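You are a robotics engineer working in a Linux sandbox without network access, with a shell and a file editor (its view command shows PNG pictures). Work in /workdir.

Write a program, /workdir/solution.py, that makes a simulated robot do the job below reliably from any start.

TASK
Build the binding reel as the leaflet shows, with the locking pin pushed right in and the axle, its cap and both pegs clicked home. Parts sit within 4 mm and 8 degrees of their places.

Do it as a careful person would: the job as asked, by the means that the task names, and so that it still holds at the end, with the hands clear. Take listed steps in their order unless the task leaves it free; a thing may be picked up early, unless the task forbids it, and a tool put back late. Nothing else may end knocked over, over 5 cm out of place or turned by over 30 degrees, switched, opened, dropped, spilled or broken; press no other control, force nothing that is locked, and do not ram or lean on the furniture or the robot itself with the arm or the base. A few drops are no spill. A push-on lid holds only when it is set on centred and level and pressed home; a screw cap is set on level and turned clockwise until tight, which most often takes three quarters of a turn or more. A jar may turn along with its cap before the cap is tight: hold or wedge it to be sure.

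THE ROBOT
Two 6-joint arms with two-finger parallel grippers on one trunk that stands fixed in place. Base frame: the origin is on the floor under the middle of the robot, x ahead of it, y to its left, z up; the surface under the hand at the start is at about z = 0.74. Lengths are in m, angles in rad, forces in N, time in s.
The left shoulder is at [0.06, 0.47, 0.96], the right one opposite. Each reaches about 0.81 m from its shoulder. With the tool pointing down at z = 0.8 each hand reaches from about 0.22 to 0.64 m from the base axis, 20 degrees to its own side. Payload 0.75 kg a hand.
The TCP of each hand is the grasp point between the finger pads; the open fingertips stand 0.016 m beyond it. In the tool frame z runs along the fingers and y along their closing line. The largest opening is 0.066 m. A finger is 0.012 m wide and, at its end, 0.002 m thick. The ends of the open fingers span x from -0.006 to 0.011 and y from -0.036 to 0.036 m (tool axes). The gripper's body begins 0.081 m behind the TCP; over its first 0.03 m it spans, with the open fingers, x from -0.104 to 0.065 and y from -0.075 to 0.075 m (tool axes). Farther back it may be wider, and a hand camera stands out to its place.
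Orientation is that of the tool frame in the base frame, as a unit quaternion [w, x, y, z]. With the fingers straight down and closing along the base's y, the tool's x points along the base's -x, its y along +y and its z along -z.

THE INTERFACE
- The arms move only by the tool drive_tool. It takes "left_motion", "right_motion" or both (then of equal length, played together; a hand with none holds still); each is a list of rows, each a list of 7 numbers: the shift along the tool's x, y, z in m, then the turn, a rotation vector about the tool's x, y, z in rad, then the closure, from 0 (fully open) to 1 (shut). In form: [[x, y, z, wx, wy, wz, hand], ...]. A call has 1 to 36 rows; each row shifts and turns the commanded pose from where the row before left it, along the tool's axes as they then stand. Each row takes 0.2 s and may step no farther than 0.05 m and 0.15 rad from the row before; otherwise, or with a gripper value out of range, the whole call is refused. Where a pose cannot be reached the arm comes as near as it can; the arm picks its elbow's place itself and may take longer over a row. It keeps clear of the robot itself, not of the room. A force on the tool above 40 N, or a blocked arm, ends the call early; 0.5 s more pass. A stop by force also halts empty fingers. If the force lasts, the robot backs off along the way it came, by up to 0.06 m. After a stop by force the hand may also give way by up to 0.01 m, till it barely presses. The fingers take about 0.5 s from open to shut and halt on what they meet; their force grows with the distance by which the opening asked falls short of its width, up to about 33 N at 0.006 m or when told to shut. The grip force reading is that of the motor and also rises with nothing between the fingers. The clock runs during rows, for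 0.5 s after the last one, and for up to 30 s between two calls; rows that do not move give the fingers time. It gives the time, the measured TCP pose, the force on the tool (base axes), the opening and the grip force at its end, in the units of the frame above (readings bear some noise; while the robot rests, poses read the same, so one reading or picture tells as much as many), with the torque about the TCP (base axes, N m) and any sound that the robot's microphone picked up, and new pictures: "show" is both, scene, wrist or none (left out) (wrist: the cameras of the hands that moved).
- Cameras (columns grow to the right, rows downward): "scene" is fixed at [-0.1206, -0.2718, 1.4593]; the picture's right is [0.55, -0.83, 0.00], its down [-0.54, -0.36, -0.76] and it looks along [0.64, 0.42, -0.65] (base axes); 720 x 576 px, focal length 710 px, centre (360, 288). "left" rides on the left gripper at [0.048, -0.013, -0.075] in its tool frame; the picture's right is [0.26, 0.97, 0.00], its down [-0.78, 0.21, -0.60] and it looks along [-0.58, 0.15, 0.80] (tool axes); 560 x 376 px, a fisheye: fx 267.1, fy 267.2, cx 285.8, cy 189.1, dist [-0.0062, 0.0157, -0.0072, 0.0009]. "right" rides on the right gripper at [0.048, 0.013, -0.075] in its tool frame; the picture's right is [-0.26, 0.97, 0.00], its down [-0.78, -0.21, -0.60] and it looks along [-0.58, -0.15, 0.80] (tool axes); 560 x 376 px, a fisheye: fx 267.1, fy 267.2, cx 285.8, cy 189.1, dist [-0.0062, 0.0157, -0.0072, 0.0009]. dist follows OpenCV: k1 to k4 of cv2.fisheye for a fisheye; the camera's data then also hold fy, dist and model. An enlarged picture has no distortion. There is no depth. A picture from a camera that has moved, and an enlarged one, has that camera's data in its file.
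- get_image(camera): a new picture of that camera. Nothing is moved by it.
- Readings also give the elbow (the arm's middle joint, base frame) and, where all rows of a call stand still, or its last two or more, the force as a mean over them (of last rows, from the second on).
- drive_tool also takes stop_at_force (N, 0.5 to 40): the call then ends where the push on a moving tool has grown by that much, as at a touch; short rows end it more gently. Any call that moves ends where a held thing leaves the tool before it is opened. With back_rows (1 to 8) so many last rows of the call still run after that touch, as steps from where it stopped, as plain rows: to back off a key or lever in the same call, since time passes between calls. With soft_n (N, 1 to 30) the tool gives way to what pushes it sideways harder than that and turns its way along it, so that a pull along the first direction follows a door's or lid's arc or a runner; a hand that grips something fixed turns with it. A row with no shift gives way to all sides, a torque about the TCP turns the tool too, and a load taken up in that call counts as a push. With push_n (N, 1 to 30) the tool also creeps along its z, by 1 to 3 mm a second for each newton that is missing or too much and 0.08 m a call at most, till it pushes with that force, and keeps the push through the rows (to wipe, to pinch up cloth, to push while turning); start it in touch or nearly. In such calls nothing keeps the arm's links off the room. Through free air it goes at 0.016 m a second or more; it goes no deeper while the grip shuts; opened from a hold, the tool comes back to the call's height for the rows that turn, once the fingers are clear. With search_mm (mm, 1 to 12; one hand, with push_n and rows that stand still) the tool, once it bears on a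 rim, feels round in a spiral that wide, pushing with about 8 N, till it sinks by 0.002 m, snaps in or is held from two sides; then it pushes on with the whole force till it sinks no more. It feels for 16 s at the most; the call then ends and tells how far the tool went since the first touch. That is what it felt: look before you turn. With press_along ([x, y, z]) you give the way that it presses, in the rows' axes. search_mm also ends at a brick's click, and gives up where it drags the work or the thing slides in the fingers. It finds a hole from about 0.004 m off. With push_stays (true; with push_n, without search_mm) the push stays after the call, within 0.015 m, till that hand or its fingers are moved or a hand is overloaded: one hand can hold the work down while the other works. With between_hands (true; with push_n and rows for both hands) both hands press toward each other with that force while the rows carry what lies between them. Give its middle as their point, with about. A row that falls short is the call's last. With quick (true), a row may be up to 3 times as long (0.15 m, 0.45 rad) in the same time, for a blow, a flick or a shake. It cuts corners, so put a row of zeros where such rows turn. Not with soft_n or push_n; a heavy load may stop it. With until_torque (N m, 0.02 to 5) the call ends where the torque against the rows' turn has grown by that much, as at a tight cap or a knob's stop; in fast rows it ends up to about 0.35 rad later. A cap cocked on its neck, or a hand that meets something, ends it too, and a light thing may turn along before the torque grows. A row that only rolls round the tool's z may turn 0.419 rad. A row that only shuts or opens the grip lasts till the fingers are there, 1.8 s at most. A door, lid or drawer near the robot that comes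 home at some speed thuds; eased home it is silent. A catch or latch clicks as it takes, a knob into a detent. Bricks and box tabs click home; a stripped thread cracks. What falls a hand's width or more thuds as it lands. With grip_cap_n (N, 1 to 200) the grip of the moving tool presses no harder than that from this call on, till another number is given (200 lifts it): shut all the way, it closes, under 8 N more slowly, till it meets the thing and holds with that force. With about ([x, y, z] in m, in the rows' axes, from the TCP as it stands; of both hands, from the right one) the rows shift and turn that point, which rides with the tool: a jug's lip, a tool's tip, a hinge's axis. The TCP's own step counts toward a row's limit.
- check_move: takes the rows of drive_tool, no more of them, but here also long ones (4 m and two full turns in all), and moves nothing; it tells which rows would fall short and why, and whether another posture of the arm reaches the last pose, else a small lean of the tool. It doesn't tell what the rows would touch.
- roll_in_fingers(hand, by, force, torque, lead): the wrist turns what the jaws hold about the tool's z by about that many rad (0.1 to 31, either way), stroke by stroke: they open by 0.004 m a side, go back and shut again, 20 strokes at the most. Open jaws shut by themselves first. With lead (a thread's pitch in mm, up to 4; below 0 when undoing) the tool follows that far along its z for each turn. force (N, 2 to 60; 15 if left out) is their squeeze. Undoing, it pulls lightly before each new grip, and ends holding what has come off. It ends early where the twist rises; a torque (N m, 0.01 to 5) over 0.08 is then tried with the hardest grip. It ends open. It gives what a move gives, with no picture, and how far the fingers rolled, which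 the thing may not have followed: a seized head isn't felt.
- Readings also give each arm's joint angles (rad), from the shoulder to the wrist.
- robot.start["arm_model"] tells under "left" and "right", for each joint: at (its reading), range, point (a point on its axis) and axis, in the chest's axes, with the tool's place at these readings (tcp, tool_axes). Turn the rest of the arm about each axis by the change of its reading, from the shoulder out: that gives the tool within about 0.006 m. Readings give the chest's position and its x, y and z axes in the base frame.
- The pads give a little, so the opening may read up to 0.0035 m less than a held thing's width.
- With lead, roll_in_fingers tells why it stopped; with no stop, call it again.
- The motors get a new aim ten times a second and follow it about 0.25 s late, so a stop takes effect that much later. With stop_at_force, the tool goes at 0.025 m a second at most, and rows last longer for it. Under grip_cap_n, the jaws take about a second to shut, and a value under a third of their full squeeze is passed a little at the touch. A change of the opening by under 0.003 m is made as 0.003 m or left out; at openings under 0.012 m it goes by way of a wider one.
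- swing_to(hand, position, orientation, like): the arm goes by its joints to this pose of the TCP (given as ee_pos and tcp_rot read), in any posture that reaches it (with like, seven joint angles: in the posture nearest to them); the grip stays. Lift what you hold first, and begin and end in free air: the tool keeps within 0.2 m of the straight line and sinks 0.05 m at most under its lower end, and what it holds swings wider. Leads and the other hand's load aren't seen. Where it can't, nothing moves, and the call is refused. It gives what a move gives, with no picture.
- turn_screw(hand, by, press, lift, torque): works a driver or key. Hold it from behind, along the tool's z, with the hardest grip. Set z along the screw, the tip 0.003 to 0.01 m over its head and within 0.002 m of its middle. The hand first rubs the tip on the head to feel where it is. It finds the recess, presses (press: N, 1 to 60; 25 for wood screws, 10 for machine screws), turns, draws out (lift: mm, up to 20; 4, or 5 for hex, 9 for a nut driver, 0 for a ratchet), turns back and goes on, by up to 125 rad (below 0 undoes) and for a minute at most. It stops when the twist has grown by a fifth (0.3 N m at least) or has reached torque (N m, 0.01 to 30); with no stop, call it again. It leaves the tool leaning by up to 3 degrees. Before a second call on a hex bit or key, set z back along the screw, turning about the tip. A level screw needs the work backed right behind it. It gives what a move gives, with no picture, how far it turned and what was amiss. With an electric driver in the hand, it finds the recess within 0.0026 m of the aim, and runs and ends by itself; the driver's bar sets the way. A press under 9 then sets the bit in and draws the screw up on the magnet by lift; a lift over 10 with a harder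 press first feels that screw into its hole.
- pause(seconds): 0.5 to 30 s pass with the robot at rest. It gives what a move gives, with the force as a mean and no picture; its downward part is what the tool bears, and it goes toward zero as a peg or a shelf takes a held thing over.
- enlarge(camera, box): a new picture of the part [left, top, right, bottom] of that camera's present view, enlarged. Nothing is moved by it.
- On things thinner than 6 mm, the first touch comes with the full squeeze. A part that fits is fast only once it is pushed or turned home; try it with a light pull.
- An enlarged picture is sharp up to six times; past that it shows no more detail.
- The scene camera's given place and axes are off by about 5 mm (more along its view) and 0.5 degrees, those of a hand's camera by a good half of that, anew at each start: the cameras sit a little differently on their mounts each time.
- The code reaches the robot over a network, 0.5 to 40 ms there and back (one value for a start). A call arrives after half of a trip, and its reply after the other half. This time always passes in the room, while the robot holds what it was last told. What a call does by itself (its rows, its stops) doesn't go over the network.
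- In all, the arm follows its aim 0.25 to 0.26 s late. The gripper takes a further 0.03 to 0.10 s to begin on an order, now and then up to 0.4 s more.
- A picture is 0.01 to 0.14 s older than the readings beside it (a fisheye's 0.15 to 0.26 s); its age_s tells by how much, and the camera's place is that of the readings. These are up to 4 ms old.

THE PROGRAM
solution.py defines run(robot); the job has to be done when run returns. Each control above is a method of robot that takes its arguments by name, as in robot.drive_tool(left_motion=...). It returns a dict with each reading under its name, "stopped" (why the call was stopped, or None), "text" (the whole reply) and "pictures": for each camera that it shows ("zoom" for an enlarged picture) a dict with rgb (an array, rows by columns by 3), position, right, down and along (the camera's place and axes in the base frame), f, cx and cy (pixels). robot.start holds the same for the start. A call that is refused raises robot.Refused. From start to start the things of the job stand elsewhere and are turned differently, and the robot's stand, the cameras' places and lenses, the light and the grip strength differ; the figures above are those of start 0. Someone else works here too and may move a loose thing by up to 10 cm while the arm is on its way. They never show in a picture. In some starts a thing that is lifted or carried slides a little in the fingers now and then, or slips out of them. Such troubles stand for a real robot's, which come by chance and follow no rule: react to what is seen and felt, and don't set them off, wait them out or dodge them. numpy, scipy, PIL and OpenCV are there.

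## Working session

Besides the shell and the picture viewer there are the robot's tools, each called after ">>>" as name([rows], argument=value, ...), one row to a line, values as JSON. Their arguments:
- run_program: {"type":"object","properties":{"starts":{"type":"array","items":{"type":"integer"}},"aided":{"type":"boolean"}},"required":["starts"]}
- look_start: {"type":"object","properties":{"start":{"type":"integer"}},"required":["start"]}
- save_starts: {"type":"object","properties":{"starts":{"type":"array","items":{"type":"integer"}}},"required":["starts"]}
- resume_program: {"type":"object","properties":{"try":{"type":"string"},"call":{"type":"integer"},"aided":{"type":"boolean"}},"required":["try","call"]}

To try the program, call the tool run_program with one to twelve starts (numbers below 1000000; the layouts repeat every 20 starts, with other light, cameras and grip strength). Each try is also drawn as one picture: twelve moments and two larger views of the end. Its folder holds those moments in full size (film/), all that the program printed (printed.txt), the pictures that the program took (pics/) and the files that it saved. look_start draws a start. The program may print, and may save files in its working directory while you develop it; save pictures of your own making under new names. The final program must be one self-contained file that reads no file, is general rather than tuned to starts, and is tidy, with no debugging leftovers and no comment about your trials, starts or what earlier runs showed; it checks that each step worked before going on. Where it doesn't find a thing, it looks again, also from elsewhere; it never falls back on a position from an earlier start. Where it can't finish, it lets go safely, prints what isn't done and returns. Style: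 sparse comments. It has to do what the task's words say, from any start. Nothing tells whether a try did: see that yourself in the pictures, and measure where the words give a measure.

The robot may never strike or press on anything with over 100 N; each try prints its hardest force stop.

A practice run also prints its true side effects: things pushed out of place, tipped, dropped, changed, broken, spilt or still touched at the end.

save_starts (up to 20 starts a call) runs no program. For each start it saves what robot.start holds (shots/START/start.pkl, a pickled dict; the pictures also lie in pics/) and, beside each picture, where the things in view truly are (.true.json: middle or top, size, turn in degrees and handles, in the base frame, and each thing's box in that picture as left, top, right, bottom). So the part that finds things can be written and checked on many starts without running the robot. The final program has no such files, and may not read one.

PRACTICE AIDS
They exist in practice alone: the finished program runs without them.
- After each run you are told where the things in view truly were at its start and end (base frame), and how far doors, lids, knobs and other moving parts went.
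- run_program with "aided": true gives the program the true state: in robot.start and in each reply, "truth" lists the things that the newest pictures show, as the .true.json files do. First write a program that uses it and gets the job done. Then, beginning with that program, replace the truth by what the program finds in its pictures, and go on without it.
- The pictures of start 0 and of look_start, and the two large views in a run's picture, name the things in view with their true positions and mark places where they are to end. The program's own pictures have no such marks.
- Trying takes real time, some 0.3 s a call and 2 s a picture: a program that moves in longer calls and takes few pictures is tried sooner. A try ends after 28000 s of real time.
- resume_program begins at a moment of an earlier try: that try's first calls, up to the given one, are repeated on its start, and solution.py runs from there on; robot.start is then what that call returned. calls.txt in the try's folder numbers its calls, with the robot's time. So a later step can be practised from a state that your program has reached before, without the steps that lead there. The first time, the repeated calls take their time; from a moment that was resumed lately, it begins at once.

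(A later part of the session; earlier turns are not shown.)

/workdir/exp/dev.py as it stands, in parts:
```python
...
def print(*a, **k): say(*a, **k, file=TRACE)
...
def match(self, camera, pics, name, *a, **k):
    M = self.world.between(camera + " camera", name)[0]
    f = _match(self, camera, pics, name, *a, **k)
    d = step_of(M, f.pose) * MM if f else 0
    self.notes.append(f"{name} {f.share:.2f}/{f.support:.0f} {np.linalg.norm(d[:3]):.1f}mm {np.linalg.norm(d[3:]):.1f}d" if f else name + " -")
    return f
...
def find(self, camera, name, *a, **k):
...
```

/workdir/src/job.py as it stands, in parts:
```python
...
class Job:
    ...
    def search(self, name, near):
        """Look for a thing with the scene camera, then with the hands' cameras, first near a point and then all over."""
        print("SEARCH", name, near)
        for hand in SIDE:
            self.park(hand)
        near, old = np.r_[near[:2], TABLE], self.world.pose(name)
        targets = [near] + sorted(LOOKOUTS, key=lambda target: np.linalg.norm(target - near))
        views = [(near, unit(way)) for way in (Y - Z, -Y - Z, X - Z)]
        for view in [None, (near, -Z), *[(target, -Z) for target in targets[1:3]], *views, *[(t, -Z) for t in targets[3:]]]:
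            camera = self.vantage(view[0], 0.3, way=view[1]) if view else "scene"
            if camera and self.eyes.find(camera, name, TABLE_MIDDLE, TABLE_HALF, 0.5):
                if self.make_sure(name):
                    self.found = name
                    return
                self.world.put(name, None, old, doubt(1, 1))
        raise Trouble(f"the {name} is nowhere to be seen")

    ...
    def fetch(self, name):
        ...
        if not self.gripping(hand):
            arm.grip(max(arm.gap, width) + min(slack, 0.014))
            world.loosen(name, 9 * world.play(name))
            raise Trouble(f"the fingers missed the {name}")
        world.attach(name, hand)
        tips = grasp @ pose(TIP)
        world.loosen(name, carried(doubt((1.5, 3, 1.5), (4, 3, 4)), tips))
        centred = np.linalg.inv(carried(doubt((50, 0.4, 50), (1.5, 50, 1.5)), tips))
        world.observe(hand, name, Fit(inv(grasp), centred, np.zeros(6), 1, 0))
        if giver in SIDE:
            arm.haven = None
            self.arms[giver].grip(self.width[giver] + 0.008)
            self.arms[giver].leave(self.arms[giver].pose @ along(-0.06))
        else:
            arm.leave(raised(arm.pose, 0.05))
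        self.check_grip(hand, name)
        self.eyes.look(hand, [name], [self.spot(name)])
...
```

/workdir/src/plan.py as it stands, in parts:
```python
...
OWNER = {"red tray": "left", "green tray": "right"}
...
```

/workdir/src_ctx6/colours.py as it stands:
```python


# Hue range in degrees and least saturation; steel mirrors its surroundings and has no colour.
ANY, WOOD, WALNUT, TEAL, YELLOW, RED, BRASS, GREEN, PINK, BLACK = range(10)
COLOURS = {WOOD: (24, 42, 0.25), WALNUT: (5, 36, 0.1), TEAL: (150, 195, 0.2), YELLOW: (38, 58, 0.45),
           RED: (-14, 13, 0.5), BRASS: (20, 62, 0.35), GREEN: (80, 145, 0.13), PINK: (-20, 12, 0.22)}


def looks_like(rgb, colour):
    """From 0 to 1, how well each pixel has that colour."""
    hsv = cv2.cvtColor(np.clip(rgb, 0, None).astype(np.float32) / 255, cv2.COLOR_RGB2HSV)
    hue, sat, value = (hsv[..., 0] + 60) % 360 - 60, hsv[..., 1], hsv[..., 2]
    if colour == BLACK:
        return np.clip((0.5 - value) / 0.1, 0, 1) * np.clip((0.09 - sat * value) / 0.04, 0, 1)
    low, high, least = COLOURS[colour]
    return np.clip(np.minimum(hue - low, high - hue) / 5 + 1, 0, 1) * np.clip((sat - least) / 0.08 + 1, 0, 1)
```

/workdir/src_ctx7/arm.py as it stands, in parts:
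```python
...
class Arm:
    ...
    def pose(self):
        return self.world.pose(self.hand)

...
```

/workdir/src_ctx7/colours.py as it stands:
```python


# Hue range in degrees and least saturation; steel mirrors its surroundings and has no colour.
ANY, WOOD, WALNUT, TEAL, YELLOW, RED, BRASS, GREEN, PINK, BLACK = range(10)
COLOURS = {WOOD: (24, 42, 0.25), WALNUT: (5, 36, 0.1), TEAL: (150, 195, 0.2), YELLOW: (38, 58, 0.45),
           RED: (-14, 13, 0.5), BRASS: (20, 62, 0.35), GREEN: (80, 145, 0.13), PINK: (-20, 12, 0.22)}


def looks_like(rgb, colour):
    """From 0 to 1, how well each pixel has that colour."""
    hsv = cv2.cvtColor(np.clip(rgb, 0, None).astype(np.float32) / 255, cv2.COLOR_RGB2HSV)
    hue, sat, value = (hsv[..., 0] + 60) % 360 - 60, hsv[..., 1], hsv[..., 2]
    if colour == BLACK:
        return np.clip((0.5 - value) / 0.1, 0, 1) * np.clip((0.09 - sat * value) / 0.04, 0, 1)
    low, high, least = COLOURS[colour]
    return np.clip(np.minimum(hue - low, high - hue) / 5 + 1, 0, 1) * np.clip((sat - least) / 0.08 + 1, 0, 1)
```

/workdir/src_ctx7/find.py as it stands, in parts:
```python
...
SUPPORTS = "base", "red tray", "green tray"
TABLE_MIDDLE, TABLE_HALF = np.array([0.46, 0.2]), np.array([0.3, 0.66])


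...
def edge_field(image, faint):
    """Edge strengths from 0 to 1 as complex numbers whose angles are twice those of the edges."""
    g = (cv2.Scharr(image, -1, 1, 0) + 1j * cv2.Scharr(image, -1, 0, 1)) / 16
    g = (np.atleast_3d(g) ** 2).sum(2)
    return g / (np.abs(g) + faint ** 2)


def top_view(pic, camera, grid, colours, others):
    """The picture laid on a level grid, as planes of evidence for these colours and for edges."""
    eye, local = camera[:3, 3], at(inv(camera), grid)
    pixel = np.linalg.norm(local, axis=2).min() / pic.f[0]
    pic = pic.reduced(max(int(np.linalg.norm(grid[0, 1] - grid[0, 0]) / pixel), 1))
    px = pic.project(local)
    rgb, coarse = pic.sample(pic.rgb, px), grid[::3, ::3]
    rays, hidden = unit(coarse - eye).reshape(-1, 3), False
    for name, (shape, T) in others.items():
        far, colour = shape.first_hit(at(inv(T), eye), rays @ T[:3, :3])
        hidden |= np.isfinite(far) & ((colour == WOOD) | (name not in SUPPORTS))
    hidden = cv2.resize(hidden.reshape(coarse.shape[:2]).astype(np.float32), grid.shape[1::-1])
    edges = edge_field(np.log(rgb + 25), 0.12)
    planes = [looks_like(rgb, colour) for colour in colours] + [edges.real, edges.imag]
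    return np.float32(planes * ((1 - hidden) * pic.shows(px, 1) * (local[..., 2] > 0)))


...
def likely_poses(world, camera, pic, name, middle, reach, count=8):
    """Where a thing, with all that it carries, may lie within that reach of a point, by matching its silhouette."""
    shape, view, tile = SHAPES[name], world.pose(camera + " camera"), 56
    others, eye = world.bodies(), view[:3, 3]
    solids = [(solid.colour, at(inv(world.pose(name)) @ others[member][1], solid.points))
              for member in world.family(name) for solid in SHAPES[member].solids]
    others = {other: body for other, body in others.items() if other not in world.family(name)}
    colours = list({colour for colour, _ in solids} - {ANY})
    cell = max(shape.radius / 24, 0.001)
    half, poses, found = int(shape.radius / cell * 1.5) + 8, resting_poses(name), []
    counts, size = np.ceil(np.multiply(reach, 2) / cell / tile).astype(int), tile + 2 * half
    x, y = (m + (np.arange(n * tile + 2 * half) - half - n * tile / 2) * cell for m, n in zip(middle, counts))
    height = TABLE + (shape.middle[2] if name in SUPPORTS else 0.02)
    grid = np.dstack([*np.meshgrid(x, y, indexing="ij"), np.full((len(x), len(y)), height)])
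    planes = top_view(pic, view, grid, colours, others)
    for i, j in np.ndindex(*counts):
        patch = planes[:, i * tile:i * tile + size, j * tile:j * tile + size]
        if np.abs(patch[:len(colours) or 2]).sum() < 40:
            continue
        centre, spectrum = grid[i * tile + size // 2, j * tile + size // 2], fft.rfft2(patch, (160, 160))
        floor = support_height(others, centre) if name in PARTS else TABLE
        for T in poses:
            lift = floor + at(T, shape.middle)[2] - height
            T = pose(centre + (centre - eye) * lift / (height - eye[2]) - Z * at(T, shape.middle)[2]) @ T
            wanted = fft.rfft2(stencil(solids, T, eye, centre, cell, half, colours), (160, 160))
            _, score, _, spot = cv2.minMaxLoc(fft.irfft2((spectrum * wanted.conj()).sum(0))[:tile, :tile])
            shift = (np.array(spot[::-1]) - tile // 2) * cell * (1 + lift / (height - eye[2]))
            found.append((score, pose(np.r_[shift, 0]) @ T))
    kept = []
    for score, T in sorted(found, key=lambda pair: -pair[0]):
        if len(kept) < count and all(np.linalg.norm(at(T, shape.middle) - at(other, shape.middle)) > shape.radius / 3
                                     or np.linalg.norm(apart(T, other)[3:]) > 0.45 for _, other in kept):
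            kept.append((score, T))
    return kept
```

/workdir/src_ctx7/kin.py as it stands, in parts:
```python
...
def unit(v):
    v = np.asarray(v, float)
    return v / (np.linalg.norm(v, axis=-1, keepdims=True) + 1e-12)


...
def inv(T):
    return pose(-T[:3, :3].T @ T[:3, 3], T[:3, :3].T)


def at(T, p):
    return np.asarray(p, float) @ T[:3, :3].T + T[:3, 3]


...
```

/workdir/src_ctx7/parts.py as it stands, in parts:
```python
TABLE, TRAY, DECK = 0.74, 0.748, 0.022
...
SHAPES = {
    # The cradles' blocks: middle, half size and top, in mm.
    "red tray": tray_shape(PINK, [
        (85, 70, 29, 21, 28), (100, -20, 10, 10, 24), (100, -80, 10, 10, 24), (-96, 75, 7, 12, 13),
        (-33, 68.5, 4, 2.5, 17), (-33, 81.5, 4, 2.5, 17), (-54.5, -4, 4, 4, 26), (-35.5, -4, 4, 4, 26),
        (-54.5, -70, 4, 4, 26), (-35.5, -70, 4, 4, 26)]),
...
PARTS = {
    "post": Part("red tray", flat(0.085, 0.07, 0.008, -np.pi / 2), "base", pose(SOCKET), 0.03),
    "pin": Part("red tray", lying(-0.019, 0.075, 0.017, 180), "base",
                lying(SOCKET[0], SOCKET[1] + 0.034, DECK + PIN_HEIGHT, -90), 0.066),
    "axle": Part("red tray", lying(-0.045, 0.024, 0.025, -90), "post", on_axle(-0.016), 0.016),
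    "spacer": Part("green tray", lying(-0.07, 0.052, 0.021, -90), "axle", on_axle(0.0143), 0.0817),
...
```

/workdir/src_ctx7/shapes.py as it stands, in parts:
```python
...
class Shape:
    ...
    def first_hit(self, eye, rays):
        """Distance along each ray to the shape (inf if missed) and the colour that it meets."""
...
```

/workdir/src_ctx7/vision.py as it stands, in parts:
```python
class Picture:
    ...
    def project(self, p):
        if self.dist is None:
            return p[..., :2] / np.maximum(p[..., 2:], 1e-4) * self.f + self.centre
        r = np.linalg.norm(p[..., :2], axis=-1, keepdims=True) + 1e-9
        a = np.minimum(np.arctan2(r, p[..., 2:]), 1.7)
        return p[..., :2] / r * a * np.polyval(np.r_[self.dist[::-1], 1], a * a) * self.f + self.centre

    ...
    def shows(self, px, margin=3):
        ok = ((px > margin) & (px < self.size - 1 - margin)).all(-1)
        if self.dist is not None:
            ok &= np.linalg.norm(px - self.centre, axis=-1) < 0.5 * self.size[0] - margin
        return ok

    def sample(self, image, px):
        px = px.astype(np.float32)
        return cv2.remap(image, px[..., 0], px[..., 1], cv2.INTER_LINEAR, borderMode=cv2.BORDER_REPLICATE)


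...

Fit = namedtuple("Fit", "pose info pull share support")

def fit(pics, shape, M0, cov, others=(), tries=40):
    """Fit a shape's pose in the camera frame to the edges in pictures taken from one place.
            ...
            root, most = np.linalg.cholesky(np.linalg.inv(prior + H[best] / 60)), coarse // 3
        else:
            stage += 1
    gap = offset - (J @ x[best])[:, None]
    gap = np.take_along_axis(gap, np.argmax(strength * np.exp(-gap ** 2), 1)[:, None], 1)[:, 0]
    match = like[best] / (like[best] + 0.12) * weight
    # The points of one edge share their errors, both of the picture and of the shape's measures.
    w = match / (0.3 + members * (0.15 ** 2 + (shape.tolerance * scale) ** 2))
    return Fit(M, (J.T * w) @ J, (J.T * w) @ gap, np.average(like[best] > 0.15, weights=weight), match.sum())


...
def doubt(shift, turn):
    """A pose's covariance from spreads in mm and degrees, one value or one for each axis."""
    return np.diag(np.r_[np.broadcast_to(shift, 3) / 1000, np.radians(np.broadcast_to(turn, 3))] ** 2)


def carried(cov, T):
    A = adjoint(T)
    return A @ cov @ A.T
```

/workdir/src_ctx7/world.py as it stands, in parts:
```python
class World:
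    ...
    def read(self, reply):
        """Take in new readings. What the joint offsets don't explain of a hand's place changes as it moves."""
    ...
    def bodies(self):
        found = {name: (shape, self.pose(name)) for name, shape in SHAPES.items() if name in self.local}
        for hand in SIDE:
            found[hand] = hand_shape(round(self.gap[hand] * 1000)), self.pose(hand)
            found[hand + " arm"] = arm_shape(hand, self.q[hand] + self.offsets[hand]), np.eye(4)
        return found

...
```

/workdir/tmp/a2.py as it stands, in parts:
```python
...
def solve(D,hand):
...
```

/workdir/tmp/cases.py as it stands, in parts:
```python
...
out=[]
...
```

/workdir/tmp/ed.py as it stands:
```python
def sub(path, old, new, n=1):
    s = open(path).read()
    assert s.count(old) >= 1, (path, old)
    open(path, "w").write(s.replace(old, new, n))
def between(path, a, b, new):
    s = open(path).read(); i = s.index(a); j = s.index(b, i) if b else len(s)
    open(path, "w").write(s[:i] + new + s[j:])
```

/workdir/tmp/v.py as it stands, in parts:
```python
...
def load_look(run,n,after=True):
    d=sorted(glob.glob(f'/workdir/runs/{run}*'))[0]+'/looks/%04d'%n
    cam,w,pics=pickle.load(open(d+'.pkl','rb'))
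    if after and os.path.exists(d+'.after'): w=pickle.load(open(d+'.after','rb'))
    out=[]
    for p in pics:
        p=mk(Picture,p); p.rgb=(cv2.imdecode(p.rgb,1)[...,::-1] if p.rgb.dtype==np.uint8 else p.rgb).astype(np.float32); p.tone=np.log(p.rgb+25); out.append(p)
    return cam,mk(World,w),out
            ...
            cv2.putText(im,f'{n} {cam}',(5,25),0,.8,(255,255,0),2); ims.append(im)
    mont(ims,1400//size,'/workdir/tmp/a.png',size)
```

```bash
cd /workdir; cat > tmp/e.py <<'EOF'
exec(open('tmp/ed.py').read())
sub('src/vision.py', 'Fit = namedtuple("Fit", "pose info pull share support")', '''# share: of the edge points that match; firm: the same for the shift that they bear out least.
Fit = namedtuple("Fit", "pose info pull share firm support")''')
sub('src/vision.py', '''    return Fit(M, (J.T * w) @ J, (J.T * w) @ gap, np.average(like[best] > 0.15, weights=weight), match.sum())
''', '''    found, shifts = weight * (like[best] > 0.15), J[:, :3] / scale[:, None]
    firm = np.linalg.eigvals(np.linalg.solve((shifts.T * weight) @ shifts + 1e-6 * np.eye(3), (shifts.T * found) @ shifts))
    return Fit(M, (J.T * w) @ J, (J.T * w) @ gap, found.sum() / weight.sum(), firm.real.min(), match.sum())


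def coloured(pic, shape, M, others):
    """How well the picture has the shape's own colours where the shape would be in sight."""
    px = pic.project(at(M, shape.corners))
    px = np.stack(np.meshgrid(*np.linspace(px.min(0), px.max(0), 40).T), -1).reshape(-1, 2)
    rays = pic.rays(px)
    depth, colour = shape.first_hit(inv(M)[:3, 3], rays @ M[:3, :3])
    shown = np.isfinite(depth) & pic.shows(px)
    for other, N in others:
        shown &= other.first_hit(inv(N)[:3, 3], rays @ N[:3, :3])[0] > depth - 0.002
    rgb = pic.sample(pic.rgb, px[None])
    return sum((looks_like(rgb, c)[0] * shown * (colour == c)).sum() for c in set(colour)) / (shown.sum() + 1)
''')
sub('src/job.py', 'Fit(inv(grasp), centred, np.zeros(6), 1, 0)', 'Fit(inv(grasp), centred, np.zeros(6), 1, 1, 0)')
sub('src/colours.py', '''    if colour == BLACK:
''', '''    if colour == ANY:
        return np.clip((0.3 - sat) / 0.1, 0, 1)
    if colour == BLACK:
''')
EOF
python3 tmp/e.py; cat > tmp/f1.py <<'EOF'
# features of true and false candidates
exec(open('/workdir/tmp/v.py').read().split("if __na"+"me__")[0])
C=json.load(open('/workdir/tmp/cases.json'))
def cands(c):
    cam,W,pics=load_look(c['run'],c['n'],False); name=c['name']
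    close=len(pics)>1 or W.pose(name)[2,3]>0 and cam!='scene' and np.linalg.norm(W.pose(cam+' camera')[:3,3]-W.pose(name)[:3,3])<.24
    middle,reach=(at(W.pose(name),SHAPES[name].middle)[:2],(.025,.025)) if close else (TABLE_MIDDLE,TABLE_HALF)
    view=inv(W.pose(cam+' camera')); others={o:(s,view@T) for o,(s,T) in W.bodies().items() if o!=name}; out=[]
    for score,T in likely_poses(W,cam,pics[0],name,middle,reach):
        seen=fit(pics,SHAPES[name],view@T,carried(doubt(4,7),pose(SHAPES[name].middle)),list(others.values()))
        if not seen: continue
        p=at(inv(view)@seen.pose,SHAPES[name].middle); eye=inv(view)[:3,3]
        err=min([np.linalg.norm(np.cross(unit(p-eye),np.array(t)-eye)) for t in c['truth']]+[1])
        out.append((err,score,seen.share,seen.firm,seen.support,coloured(pics[-1],SHAPES[name],seen.pose,list(others.values())),*p))
    return close,np.array(out)
if __name__=='__main__':
  from multiprocessing import Pool
  sel=[c for c in C if c['name'] in sys.argv[1].split(',') and c['run']>=(sys.argv[2] if len(sys.argv)>2 else '')]
  with Pool(2) as P:
    for c,(close,o) in zip(sel,P.imap(cands,sel)):
        if not len(o): print(c['run'],c['n'],'none'); continue
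        f=lambda r:'sc%.2f sh%.2f f%.2f n%3.0f c%.2f'%tuple(r[1:6])
        key=lambda r:r[1]*r[2]**2*(r[3]+.05)*r[5]
        t=[r for r in o if r[0]<.009]; w=[r for r in o if r[0]>.02]
        print(c['run'][:3]+c['run'][-2:],c['n'],c['cam'],'C' if close else ' ',c['name'][:6],'T',f(max(t,key=key)) if t else '-'*30,'| F',(f(r:=max(w,key=key))+' %.2f %.2f'%tuple(r[6:8])) if w else '',flush=True)
EOF
time python3 tmp/f1.py axle,cap,pin 2>&1 | tail -30; time python3 tmp/f1.py bar 038 | tail -60
```

```text
03721 818 s   cap T sc1.19 sh0.90 f0.83 n 57 c1.00 | F sc1.02 sh0.64 f0.52 n 33 c0.89 0.77 0.51
03721 825 l C cap T sc1.51 sh0.74 f0.71 n409 c0.99 | F 
03727 909 s   cap T sc1.11 sh0.73 f0.49 n 30 c0.90 | F 
03727 913 l   cap T ------------------------------ | F sc0.81 sh0.65 f0.24 n 29 c0.67 0.78 0.15
03727 919 l C cap T ------------------------------ | F sc0.28 sh0.05 f0.01 n 31 c0.07 0.75 0.11
03727 922 l   cap T ------------------------------ | F sc0.66 sh0.65 f0.29 n 30 c0.83 0.76 0.68
037_start27 927 none
03727 931 l   cap T sc1.03 sh0.88 f0.80 n 43 c0.94 | F 
03727 937 l C cap T sc1.46 sh0.73 f0.63 n394 c0.96 | F 
03830 198 s   pin T ------------------------------ | F sc0.70 sh0.24 f0.08 n 16 c0.47 0.76 0.46
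03830 205 l C pin T ------------------------------ | F sc0.45 sh0.32 f0.11 n 67 c0.45 0.32 0.64
04041 323 s   axle T ------------------------------ | F sc0.67 sh0.56 f0.22 n 28 c1.00 0.27 0.14
04041 329 r C axle T ------------------------------ | F sc0.60 sh0.62 f0.01 n207 c0.99 0.67 0.08
04044 320 s   axle T ------------------------------ | F sc0.59 sh0.61 f0.12 n 46 c0.99 0.31 0.16
04044 327 l C axle T ------------------------------ | F sc0.67 sh0.59 f0.08 n144 c1.00 0.32 0.13
04052 274 s   axle T sc0.59 sh0.70 f0.32 n 57 c1.00 | F sc0.64 sh0.72 f0.20 n 16 c0.79 0.41 0.12
04052 278 l   axle T sc0.57 sh0.67 f0.25 n 65 c1.00 | F sc0.63 sh0.73 f0.27 n 29 c0.23 0.45 0.29
04052 284 l C axle T ------------------------------ | F sc0.41 sh0.37 f0.00 n140 c0.99 0.48 0.46
04052 287 l   axle T sc0.56 sh0.66 f0.31 n 66 c1.00 | F sc0.65 sh0.72 f0.36 n 25 c0.27 0.37 0.28
04052 293 l C axle T ------------------------------ | F sc0.58 sh0.59 f0.11 n246 c0.08 0.41 0.30
03820 39 s   bar T sc1.36 sh0.94 f0.84 n 77 c0.99 | F sc1.02 sh0.69 f0.34 n 23 c0.97 0.24 -0.33
03820 45 l C bar T sc1.43 sh0.96 f0.89 n339 c0.96 | F 
03821 37 s   bar T sc1.33 sh0.96 f0.92 n 77 c0.99 | F sc0.99 sh0.76 f0.13 n 23 c0.99 0.23 -0.10
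03821 43 l C bar T sc1.00 sh0.94 f0.83 n362 c0.99 | F sc0.40 sh0.53 f0.06 n174 c0.90 0.45 0.50
03823 39 s   bar T sc1.39 sh0.83 f0.70 n 40 c0.96 | F sc0.93 sh0.50 f0.25 n 25 c0.94 0.77 0.43
03823 45 l C bar T sc0.91 sh0.96 f0.89 n339 c0.99 | F sc0.41 sh0.29 f0.15 n 99 c0.79 0.54 0.46
03825 42 s   bar T sc1.37 sh0.90 f0.86 n 39 c0.97 | F sc1.17 sh0.45 f0.34 n 25 c0.97 0.76 0.15
03825 48 l C bar T sc1.13 sh0.96 f0.93 n333 c0.98 | F sc0.34 sh0.39 f0.01 n100 c0.49 0.47 0.43
03828 37 s   bar T sc1.23 sh0.88 f0.65 n 49 c0.99 | F sc0.92 sh0.90 f0.75 n 53 c0.97 0.75 -0.02
03828 43 l C bar T sc1.03 sh0.92 f0.88 n417 c1.00 | F 
03830 37 s   bar T ------------------------------ | F sc1.11 sh0.49 f0.29 n 31 c0.89 0.75 0.35
03830 40 l   bar T ------------------------------ | F sc0.83 sh0.57 f0.12 n 15 c0.96 0.61 0.44
03830 46 l C bar T ------------------------------ | F 
03831 37 s   bar T sc1.38 sh0.85 f0.77 n 46 c0.99 | F sc1.12 sh0.57 f0.18 n 33 c0.85 0.74 0.57
03831 43 l C bar T sc1.25 sh0.99 f0.93 n425 c0.99 | F 
03832 43 s   bar T sc1.36 sh0.98 f0.92 n 53 c0.99 | F sc1.01 sh0.91 f0.04 n 44 c0.56 0.19 -0.41
03832 49 l C bar T sc1.25 sh0.98 f0.94 n340 c0.97 | F 
03833 43 s   bar T sc0.89 sh0.97 f0.90 n 57 c1.00 | F sc0.89 sh0.50 f0.43 n 32 c0.99 0.65 0.47
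03833 49 l C bar T sc0.93 sh0.94 f0.87 n366 c0.98 | F sc0.44 sh0.06 f0.01 n 57 c0.81 0.47 0.56
03834 37 s   bar T sc1.03 sh0.95 f0.90 n 47 c1.00 | F sc0.84 sh0.65 f0.30 n 36 c0.99 0.22 -0.28
03834 43 l C bar T sc0.98 sh0.98 f0.94 n363 c0.99 | F 
03836 39 s   bar T sc1.05 sh0.86 f0.66 n 43 c1.00 | F sc1.15 sh0.48 f0.24 n 28 c0.96 0.70 0.13
03836 45 l C bar T sc1.39 sh0.92 f0.83 n387 c0.98 | F 
03839 37 s   bar T sc1.35 sh0.98 f0.96 n 71 c0.99 | F sc0.94 sh0.86 f0.50 n 13 c0.96 0.65 0.06
03839 43 l C bar T sc1.31 sh0.99 f0.95 n430 c1.00 | F 
03920 39 s   bar T sc1.37 sh0.98 f0.93 n 76 c0.99 | F sc1.02 sh0.69 f0.47 n 23 c0.97 0.24 -0.33
03920 45 l C bar T sc1.43 sh0.96 f0.90 n341 c0.96 | F 
03921 37 s   bar T sc1.36 sh0.98 f0.96 n 77 c0.99 | F sc0.98 sh0.76 f0.12 n 26 c0.99 0.23 -0.11
03921 43 l C bar T sc0.95 sh0.93 f0.80 n355 c0.98 | F sc0.38 sh0.53 f0.09 n165 c0.89 0.44 0.51
03922 40 s   bar T sc1.31 sh0.94 f0.82 n 56 c0.97 | F sc0.95 sh0.59 f0.15 n 35 c0.97 0.71 0.37
03922 46 l C bar T sc0.90 sh0.98 f0.94 n429 c1.00 | F 
03923 39 s   bar T sc1.38 sh0.87 f0.74 n 41 c0.97 | F sc0.93 sh0.38 f0.28 n 10 c1.00 0.78 0.42
03923 45 l C bar T sc0.89 sh0.95 f0.88 n337 c0.99 | F sc0.43 sh0.26 f0.11 n 94 c0.81 0.54 0.46
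04041 59 s   bar T sc1.34 sh0.95 f0.85 n 63 c0.98 | F sc0.99 sh0.86 f0.50 n 45 c1.00 0.19 -0.09
04041 65 l C bar T sc1.39 sh0.94 f0.84 n425 c0.97 | F 
04042 40 s   bar T sc1.21 sh0.96 f0.89 n 67 c0.98 | F sc0.94 sh0.85 f0.06 n 52 c0.98 0.74 0.05
04042 46 l C bar T sc0.88 sh0.98 f0.94 n369 c0.99 | F sc0.37 sh0.09 f0.02 n 52 c0.83 0.43 0.43
04044 40 s   bar T sc1.30 sh0.96 f0.88 n 61 c0.97 | F sc0.91 sh0.69 f0.35 n 25 c0.96 0.27 0.10
04044 46 l C bar T sc1.06 sh0.95 f0.90 n337 c0.97 | F sc0.32 sh0.13 f0.00 n 64 c0.51 0.55 0.45
04046 37 s   bar T ------------------------------ | F sc1.11 sh0.72 f0.28 n 60 c0.74 0.16 -0.19
04046 43 r C bar T ------------------------------ | F sc0.60 sh0.75 f0.48 n211 c0.99 0.17 -0.20
04047 41 s   bar T ------------------------------ | F sc1.08 sh0.52 f0.47 n 32 c0.93 0.70 0.40
04047 47 l C bar T sc1.29 sh0.65 f0.48 n135 c0.98 | F 
04049 39 s   bar T ------------------------------ | F sc0.95 sh0.59 f0.34 n 40 c0.88 0.73 0.47
04049 45 l C bar T ------------------------------ | F sc0.73 sh0.54 f0.26 n139 c0.94 0.67 0.26
04050 37 s   bar T sc1.34 sh0.97 f0.92 n 68 c0.99 | F sc0.98 sh0.87 f0.34 n 49 c0.98 0.65 0.17
04050 43 l C bar T sc0.96 sh0.90 f0.87 n349 c0.99 | F 
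04052 37 s   bar T sc1.12 sh0.94 f0.88 n 56 c0.99 | F sc0.90 sh0.53 f0.10 n 17 c0.76 0.79 0.75
04052 43 l C bar T sc1.07 sh0.96 f0.89 n336 c0.98 | F sc0.33 sh0.22 f0.09 n115 c0.63 0.55 0.53
04055 42 s   bar T sc1.06 sh0.99 f0.93 n 61 c0.99 | F sc1.05 sh0.55 f0.39 n 19 c0.99 0.72 0.41
04055 48 l C bar T sc1.01 sh0.98 f0.95 n416 c0.99 | F 
04056 39 s   bar T sc1.32 sh0.93 f0.87 n 53 c0.98 | F sc0.90 sh0.49 f0.21 n 32 c0.93 0.48 -0.00
04056 45 l C bar T sc1.17 sh0.90 f0.79 n418 c0.98 | F 
04057 39 s   bar T ------------------------------ | F sc1.30 sh0.42 f0.23 n 27 c0.96 0.74 0.33
04057 45 r C bar T ------------------------------ | F sc1.10 sh0.83 f0.05 n136 c0.99 0.28 -0.13
04058 40 s   bar T sc1.18 sh0.98 f0.92 n 66 c0.99 | F sc1.17 sh0.71 f0.24 n 58 c1.00 0.21 0.41
04058 46 l C bar T sc1.00 sh0.96 f0.93 n420 c0.99 | F sc0.34 sh0.09 f0.01 n 58 c0.78 0.43 0.44
real	0m52.487s
user	1m33.808s
sys	0m4.899s

real	3m58.424s
user	7m44.894s
sys	0m5.121s
```

```bash
cd /workdir; cat > tmp/q.py <<'EOF'
exec(open('/workdir/tmp/v.py').read().split("if __na"+"me__")[0])
C=json.load(open('/workdir/tmp/cases.json')); ims=[]
for run in ['038_start30','040_start46','040_start47','040_start49','040_start57','040_start42','040_start56','040_start41']:
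    c=[c for c in C if c['run']==run and c['name']=='bar'][0]
    cam,W,pics=load_look(run,c['n'],False); V=inv(W.pose('scene camera')); m=np.mean([W.pose(n)[0,3] for n in OWNER])
    x,y=np.meshgrid(np.arange(.85,.1,-.0022),np.arange(1.0,-.5,-.0022),indexing='ij')
    im=np.ascontiguousarray(pics[0].sample(pics[0].rgb,pics[0].project(at(V,np.dstack([x,y,0*x+TABLE]))))[...,::-1].clip(0,255).astype(np.uint8))
    for d in (-.215,.18): r=int((.85-m-d)/.0022); im[r]=(0,255,0)
    for t in c['truth'][:1]: cv2.circle(im,(int((1-t[1])/.0022),int((.85-t[0])/.0022)),22,(255,255,0),1)
    cv2.putText(im,run,(5,15),0,.5,(255,0,0),1); ims.append(im)
cv2.imwrite('/workdir/tmp/a.png',np.vstack([np.hstack(ims[i:i+2]) for i in range(0,8,2)]))
EOF
rm tmp/a.png; python3 tmp/q.py
```

```text
(no output)
```

View /workdir/tmp/a.png

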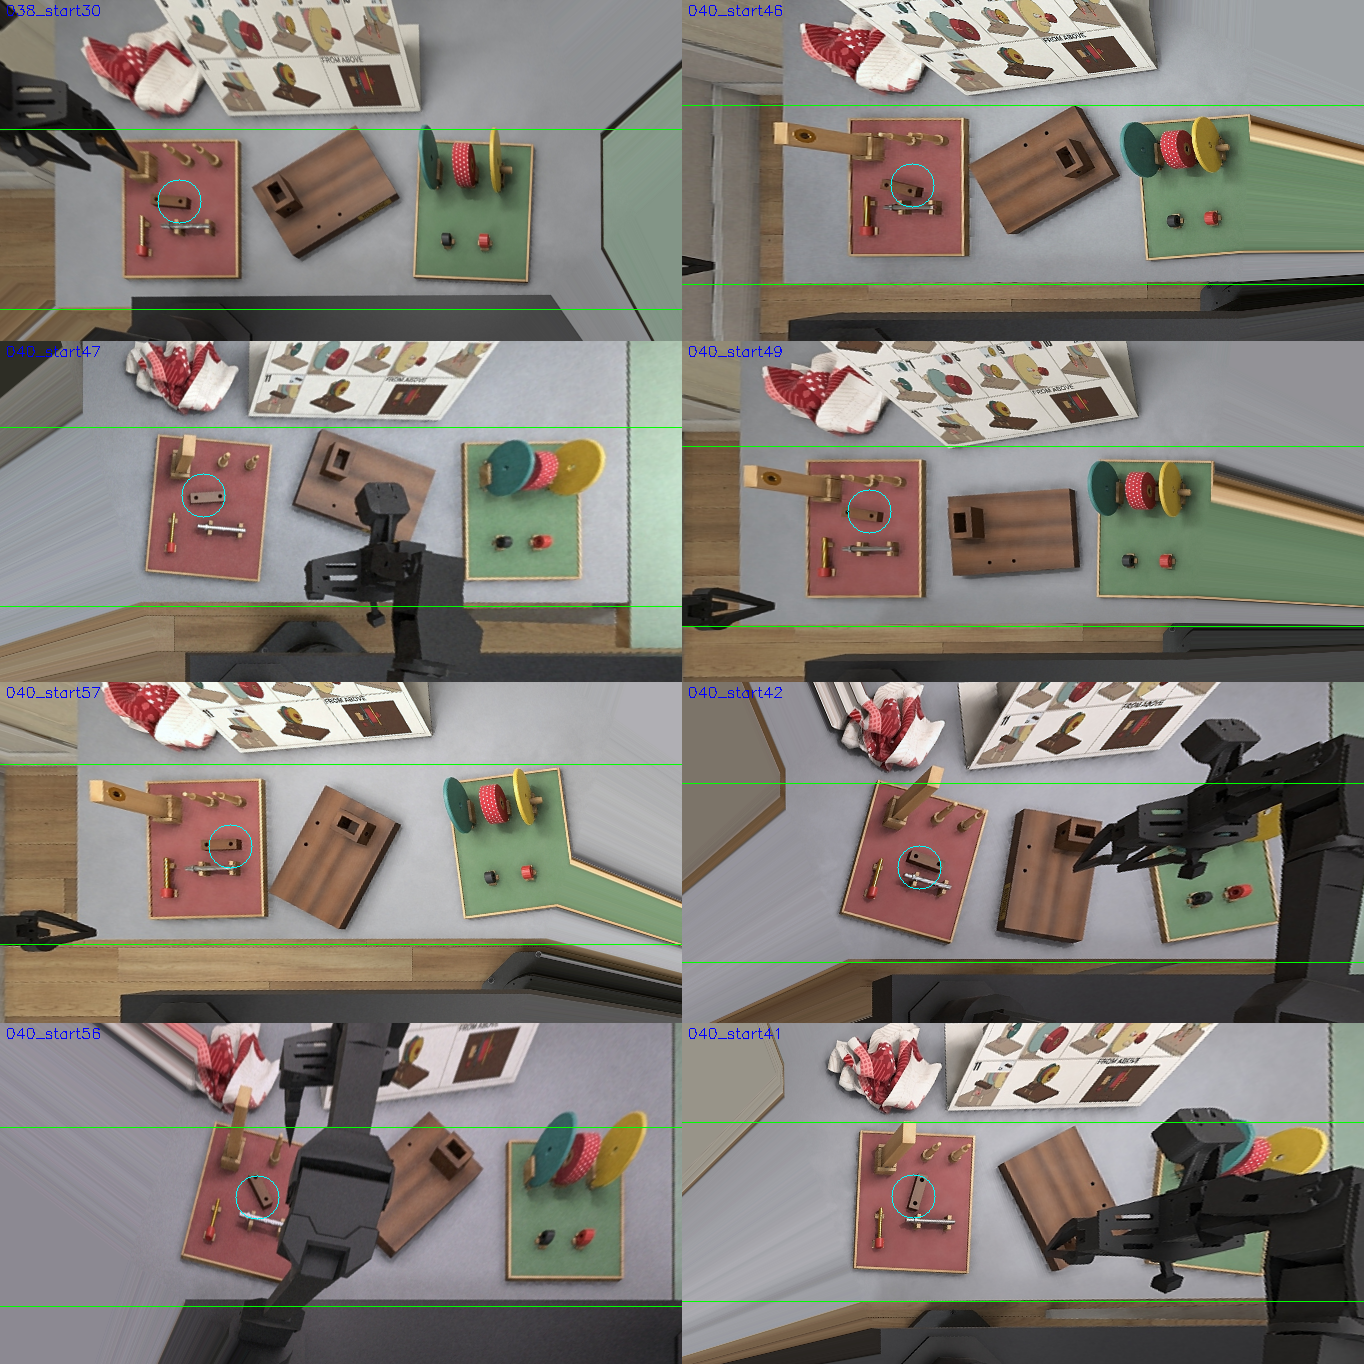

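```bash
cd /workdir; cat > tmp/e.py <<'EOF'
exec(open('tmp/ed.py').read())
sub('src/find.py', '''TABLE_MIDDLE, TABLE_HALF = np.array([0.46, 0.2]), np.array([0.3, 0.66])
''', '''

def field_for(world, name):
    """The middle and half size of the part of the table where a thing may be."""
    if name in SUPPORTS:
        return np.array([0.46, 0.2]), np.array([0.3, 0.66])
    left, right = (world.pose(tray)[:2, 3] for tray in ("red tray", "green tray"))
    return (left + right) / 2 - (0.005, 0), np.array([0.2, (left - right)[1] / 2 + 0.26])
''')
sub('src/find.py', '''def top_view(pic, camera, grid, colours, others):
    """The picture laid on a level grid, as planes of evidence for these colours and for edges."""''', '''def top_view(pic, camera, grid, colours, others, window):
    """The picture laid on a level grid, as planes of evidence for these colours and for edges.

    With a window, colours count only where they stand out from so many cells around.
    """''')
sub('src/find.py', '''    edges = edge_field(np.log(rgb + 25), 0.12)
    planes = [looks_like(rgb, colour) for colour in colours] + [edges.real, edges.imag]
''', '''    tone, unlike = np.log(rgb + 25), 1
    if window:
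        ground = np.log(cv2.medianBlur(np.uint8(np.clip(rgb, 0, 255)), window | 1) + np.float32(25))
        unlike = np.clip(np.linalg.norm(tone - ground, axis=2) / 0.2 - 0.25, 0, 1)
    edges = edge_field(tone, 0.12)
    planes = [looks_like(rgb, colour) * unlike for colour in colours] + [edges.real, edges.imag]
''')
sub('src/find.py', "colours = list({colour for colour, _ in solids} - {ANY})", "colours = list({colour for colour, _ in solids})")
sub('src/find.py', "planes = top_view(pic, view, grid, colours, others)", "planes = top_view(pic, view, grid, colours, others, name in PARTS and int(2.5 * np.median(np.ptp(shape.corners, axis=0)) / cell))")
sub('src/find.py', "np.abs(patch[:len(colours) or 2]).sum() < 40", "patch[:len(colours)].sum() < 40")
sub('src/find.py', "count=8", "count=12")
sub('src/find.py', '''            found.append((score, pose(np.r_[shift, 0]) @ T))
''', '''            if (abs(at(T, shape.middle)[:2] + shift - middle) < np.add(reach, 0.01)).all():
                found.append((score, pose(np.r_[shift, 0]) @ T))
''')
sub('src/find.py', '''            kept.append((score, T))
    return kept''', '''            kept.append((score, T))
    if name in PARTS and PARTS[name].cradle is not None:
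        T = world.pose(PARTS[name].tray) @ PARTS[name].cradle
        kept += [(1, T)] * bool((abs(at(T, shape.middle)[:2] - middle) < reach).all())
    return kept''')
sub('tmp/f1.py', '(TABLE_MIDDLE,TABLE_HALF)', 'field_for(W,name)')
sub('tmp/f1.py', "    view=inv(", "    if close and c['truth']:\n        t=min(c['truth'],key=lambda t:np.linalg.norm(np.array(t[:2])-middle))\n    view=inv(")
sub('tmp/f1.py', "c['run']>=(sys.argv[2] if len(sys.argv)>2 else '')]", "(len(sys.argv)<3 or any(c['run'].startswith(a) for a in sys.argv[2:]))]\n  sel=[c for i,c in enumerate(sel) if sum(d['run']==c['run'] and d['name']==c['name'] for d in sel[:i])<8]")
EOF
python3 tmp/e.py; time python3 tmp/f1.py "axle,cap,pin,first peg,second peg" 2>&1 | tail -60; time python3 tmp/f1.py bar 038_start30 040_start4{6,7,9} 040_start57 | tail -60
```

```text
03721 818 s   cap T sc1.33 sh0.90 f0.83 n 57 c1.00 | F sc1.00 sh0.12 f0.01 n  5 c0.00 0.37 -0.18
03721 825 l C cap T sc1.60 sh0.74 f0.69 n414 c0.99 | F 
03727 909 s   cap T sc1.08 sh0.73 f0.55 n 30 c0.89 | F 
03727 913 l   cap T ------------------------------ | F sc0.26 sh0.32 f0.05 n 12 c0.21 0.35 0.64
03727 919 l C cap T ------------------------------ | F sc0.27 sh0.05 f0.01 n 31 c0.07 0.75 0.11
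03727 922 l   cap T ------------------------------ | F sc0.31 sh0.36 f0.00 n 14 c0.20 0.34 0.45
03727 927 r   cap T ------------------------------ | F sc1.00 sh0.09 f0.00 n  9 c0.00 0.41 -0.16
03727 931 l   cap T sc0.98 sh0.85 f0.69 n 39 c0.94 | F 
03727 937 l C cap T sc1.46 sh0.73 f0.63 n394 c0.96 | F 
03821 968 s   second T sc1.35 sh0.76 f0.63 n 41 c0.94 | F sc0.87 sh0.75 f0.00 n  8 c0.95 0.38 0.17
03821 975 l C second T sc1.45 sh0.84 f0.64 n253 c1.00 | F sc0.27 sh0.12 f0.00 n 26 c0.25 0.47 0.16
03830 198 s   pin T ------------------------------ | F sc0.62 sh0.29 f0.19 n  9 c0.58 0.35 0.70
03830 205 l C pin T ------------------------------ | F sc0.37 sh0.11 f0.01 n 53 c0.39 0.32 0.71
03831 725 s   second T ------------------------------ | F sc0.68 sh0.45 f0.11 n 13 c0.75 0.43 0.18
03831 729 l   second T sc1.42 sh0.64 f0.49 n 40 c0.95 | F sc0.58 sh0.45 f0.07 n  9 c0.70 0.43 0.16
03831 735 l C second T sc1.44 sh0.84 f0.71 n265 c1.00 | F 
04041 323 s   axle T ------------------------------ | F sc1.32 sh0.52 f0.11 n 27 c1.00 0.27 0.14
04041 329 r C axle T ------------------------------ | F sc1.02 sh0.63 f0.02 n211 c0.98 0.67 0.08
04044 320 s   axle T sc1.00 sh0.63 f0.54 n 52 c0.71 | F sc1.22 sh0.62 f0.08 n 46 c1.00 0.31 0.13
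04044 327 l C axle T ------------------------------ | F sc1.31 sh0.55 f0.08 n133 c1.00 0.32 0.19
04046 627 s   first  T sc1.00 sh0.83 f0.78 n 34 c0.91 | F sc0.79 sh0.40 f0.20 n 27 c0.62 0.50 -0.00
04046 631 l   first  T sc1.00 sh0.66 f0.62 n 39 c0.98 | F sc0.57 sh0.38 f0.06 n 23 c0.61 0.40 0.49
04046 634 l   first  T sc1.00 sh0.82 f0.74 n 43 c0.99 | F sc0.33 sh0.30 f0.18 n 20 c0.60 0.43 0.46
04046 637 l   first  T ------------------------------ | F sc0.57 sh0.26 f0.12 n 17 c0.78 0.45 0.53
04046 640 l   first  T sc1.00 sh0.81 f0.72 n 41 c0.94 | F sc0.58 sh0.38 f0.03 n 17 c0.68 0.36 0.37
04046 643 l   first  T sc1.00 sh0.64 f0.49 n 29 c0.90 | F sc0.65 sh0.46 f0.21 n 26 c0.82 0.33 0.25
04046 646 l   first  T sc1.00 sh0.67 f0.53 n 36 c0.93 | F sc0.58 sh0.33 f0.11 n 24 c0.67 0.42 0.47
04046 649 l   first  T ------------------------------ | F sc0.51 sh0.41 f0.12 n 19 c1.00 0.22 0.37
04047 794 s   first  T sc1.00 sh0.89 f0.83 n 34 c0.92 | F sc0.57 sh0.51 f0.17 n 29 c0.83 0.28 -0.24
04047 798 l   first  T ------------------------------ | F sc0.56 sh0.15 f0.03 n 12 c0.39 0.45 0.55
04047 801 l   first  T ------------------------------ | F sc0.36 sh0.30 f0.19 n 16 c0.79 0.27 0.39
04047 804 l   first  T sc1.00 sh0.71 f0.65 n 36 c0.94 | F sc0.38 sh0.47 f0.11 n 22 c0.77 0.55 0.60
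04047 807 l   first  T sc1.00 sh0.56 f0.19 n 31 c0.89 | F sc0.44 sh0.34 f0.20 n 25 c0.85 0.58 0.55
04047 810 l   first  T sc1.00 sh0.80 f0.70 n 38 c0.88 | F sc0.62 sh0.51 f0.22 n 29 c0.78 0.37 0.25
04047 813 l   first  T sc1.00 sh0.69 f0.60 n 32 c0.91 | F sc0.56 sh0.19 f0.00 n 13 c0.39 0.34 0.64
04047 820 l C first  T sc1.00 sh0.94 f0.84 n131 c1.00 | F sc0.13 sh0.11 f0.00 n 31 c0.37 0.62 0.49
04052 274 s   axle T sc1.17 sh0.69 f0.38 n 59 c1.00 | F sc1.20 sh0.64 f0.04 n 26 c0.80 0.41 0.12
04052 278 l   axle T sc1.15 sh0.63 f0.18 n 63 c1.00 | F sc0.95 sh0.75 f0.27 n 29 c0.22 0.45 0.29
04052 284 l C axle T sc1.07 sh0.67 f0.58 n253 c1.00 | F sc0.40 sh0.15 f0.08 n 69 c0.98 0.39 0.44
04052 287 l   axle T sc1.18 sh0.68 f0.32 n 66 c1.00 | F sc0.91 sh0.66 f0.10 n 33 c0.27 0.36 0.29
04052 293 l C axle T ------------------------------ | F sc0.68 sh0.58 f0.16 n273 c0.08 0.39 0.30
04052 409 s   second T sc1.00 sh0.63 f0.40 n 25 c0.94 | F sc0.77 sh0.49 f0.25 n 15 c0.75 0.33 0.14
04052 413 l   second T ------------------------------ | F sc0.52 sh0.35 f0.27 n 22 c0.98 0.28 0.30
04052 416 l   second T sc1.00 sh0.82 f0.76 n 41 c0.98 | F sc0.57 sh0.39 f0.21 n 22 c0.83 0.35 0.29
04052 419 l   second T ------------------------------ | F sc0.60 sh0.22 f0.02 n 16 c0.53 0.47 0.66
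04052 422 l   second T sc1.00 sh0.69 f0.58 n 34 c0.96 | F sc0.56 sh0.00 f0.00 n  9 c0.00 0.44 0.41
04052 428 l C second T ------------------------------ | F sc0.45 sh0.32 f0.06 n121 c1.00 0.19 0.48
04052 431 l   second T sc1.00 sh0.80 f0.77 n 44 c0.97 | F sc0.54 sh0.43 f0.28 n 22 c0.94 0.29 -0.23
04052 434 l   second T sc1.00 sh0.61 f0.56 n 27 c0.97 | F sc0.57 sh0.33 f0.04 n 16 c0.63 0.69 0.52
04055 180 s   first  T sc1.29 sh0.62 f0.35 n 24 c0.96 | F sc0.82 sh0.48 f0.12 n 24 c0.91 0.27 -0.18
04055 184 l   first  T sc1.00 sh0.83 f0.74 n 38 c0.99 | F sc0.77 sh0.51 f0.24 n 19 c0.85 0.61 0.60
04055 190 l C first  T sc1.41 sh0.85 f0.71 n260 c0.99 | F sc0.10 sh0.11 f0.03 n 46 c0.13 0.56 0.52
04055 207 s   second T ------------------------------ | F sc0.79 sh0.42 f0.14 n 21 c0.91 0.27 -0.19
04055 211 l   second T sc1.12 sh0.76 f0.66 n 38 c1.00 | F sc1.00 sh0.40 f0.26 n 26 c0.83 0.59 0.46
04055 217 l C second T sc1.14 sh0.86 f0.69 n274 c1.00 | F sc0.36 sh0.18 f0.01 n 69 c0.38 0.54 0.41
03830 37 s   bar T sc0.78 sh0.67 f0.54 n 21 c0.96 | F sc0.68 sh0.60 f0.22 n 18 c1.00 0.40 0.33
03830 40 l   bar T sc0.40 sh0.27 f0.25 n 28 c0.93 | F sc0.43 sh0.68 f0.08 n 27 c0.85 0.17 0.76
03830 46 l C bar T sc0.35 sh0.17 f0.09 n 85 c0.88 | F 
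04046 37 s   bar T sc1.00 sh0.94 f0.91 n 60 c0.99 | F sc0.86 sh0.84 f0.20 n 69 c1.00 0.23 -0.07
04046 43 r C bar T ------------------------------ | F sc0.87 sh0.75 f0.48 n211 c0.99 0.17 -0.20
04047 41 s   bar T sc0.94 sh0.75 f0.61 n 24 c0.98 | F sc0.87 sh0.67 f0.21 n 16 c0.76 0.27 -0.32
04047 47 l C bar T sc1.20 sh0.64 f0.44 n176 c0.98 | F sc0.37 sh0.08 f0.00 n 29 c0.44 0.49 0.54
04049 39 s   bar T sc0.93 sh0.98 f0.96 n 55 c1.00 | F sc0.92 sh0.90 f0.05 n 67 c1.00 0.23 0.07
04049 45 l C bar T ------------------------------ | F sc0.54 sh0.60 f0.32 n256 c0.93 0.67 0.26
04057 39 s   bar T sc1.00 sh0.98 f0.96 n 58 c1.00 | F sc0.85 sh0.64 f0.20 n 36 c0.96 0.28 0.57
04057 45 r C bar T ------------------------------ | F sc0.55 sh0.89 f0.03 n317 c0.99 0.28 -0.13
real	2m30.042s
user	4m46.926s
sys	0m7.028s

real	0m45.451s
user	1m21.271s
sys	0m1.967s
```

```bash
cd /workdir; rm -f tmp/a.png; python3 tmp/v.py 038_start30 460 205:1r 205:1 46:1 >/dev/null; cp tmp/a.png tmp/b.png; python3 tmp/v.py 040_start47 460 47:1 >/dev/null; cp tmp/a.png tmp/c.png;  python3 tmp/v.py 040_start41 700 323:0r >/dev/null; python3 -c "
import cv2,numpy as np
a,b,c=[cv2.imread('/workdir/tmp/%s.png'%k) for k in 'abc']
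cv2.imwrite('/workdir/tmp/a.png',np.vstack([b,np.hstack([c[:460,:460],a[:460,:920] if a.shape[1]>=920 else np.pad(a[:460],((0,0),(0,920-a.shape[1]),(0,0)))])]))"; grep -E "find . (pin|bar)" runs/038_start30/trace.txt
```

```text
 #37 find s bar False 0.41/25 0.41/25 0.44/30 0.44/30 0.35/24 0.41/15 0.28/20 0.29/20 err [  17.    406.   1748.05]
 #40 find l bar True 1.00/74 1.00/74 0.36/22 0.59/15 0.27/15 0.27/14 0.34/28 0.33/28 err [ 7.79 -4.72  3.22]
 #46 find l bar True 0.98/375 0.98/375 0.78/185 0.66/138 0.46/100 0.19/53 0.11/67 0.11/58 err [ 8.66 -5.01  2.07]
 #198 find s pin True 0.52/33 0.26/18 0.15/11 0.24/16 0.35/20 0.00/2 0.21/14 0.25/16 err [ 7.33 -6.12  3.1 ]
 #205 find l pin True 0.83/304 0.46/166 0.31/116 0.08/40 0.30/66 0.07/42 0.10/36 0.11/34 err [ 8.43 -3.44  1.32]
```

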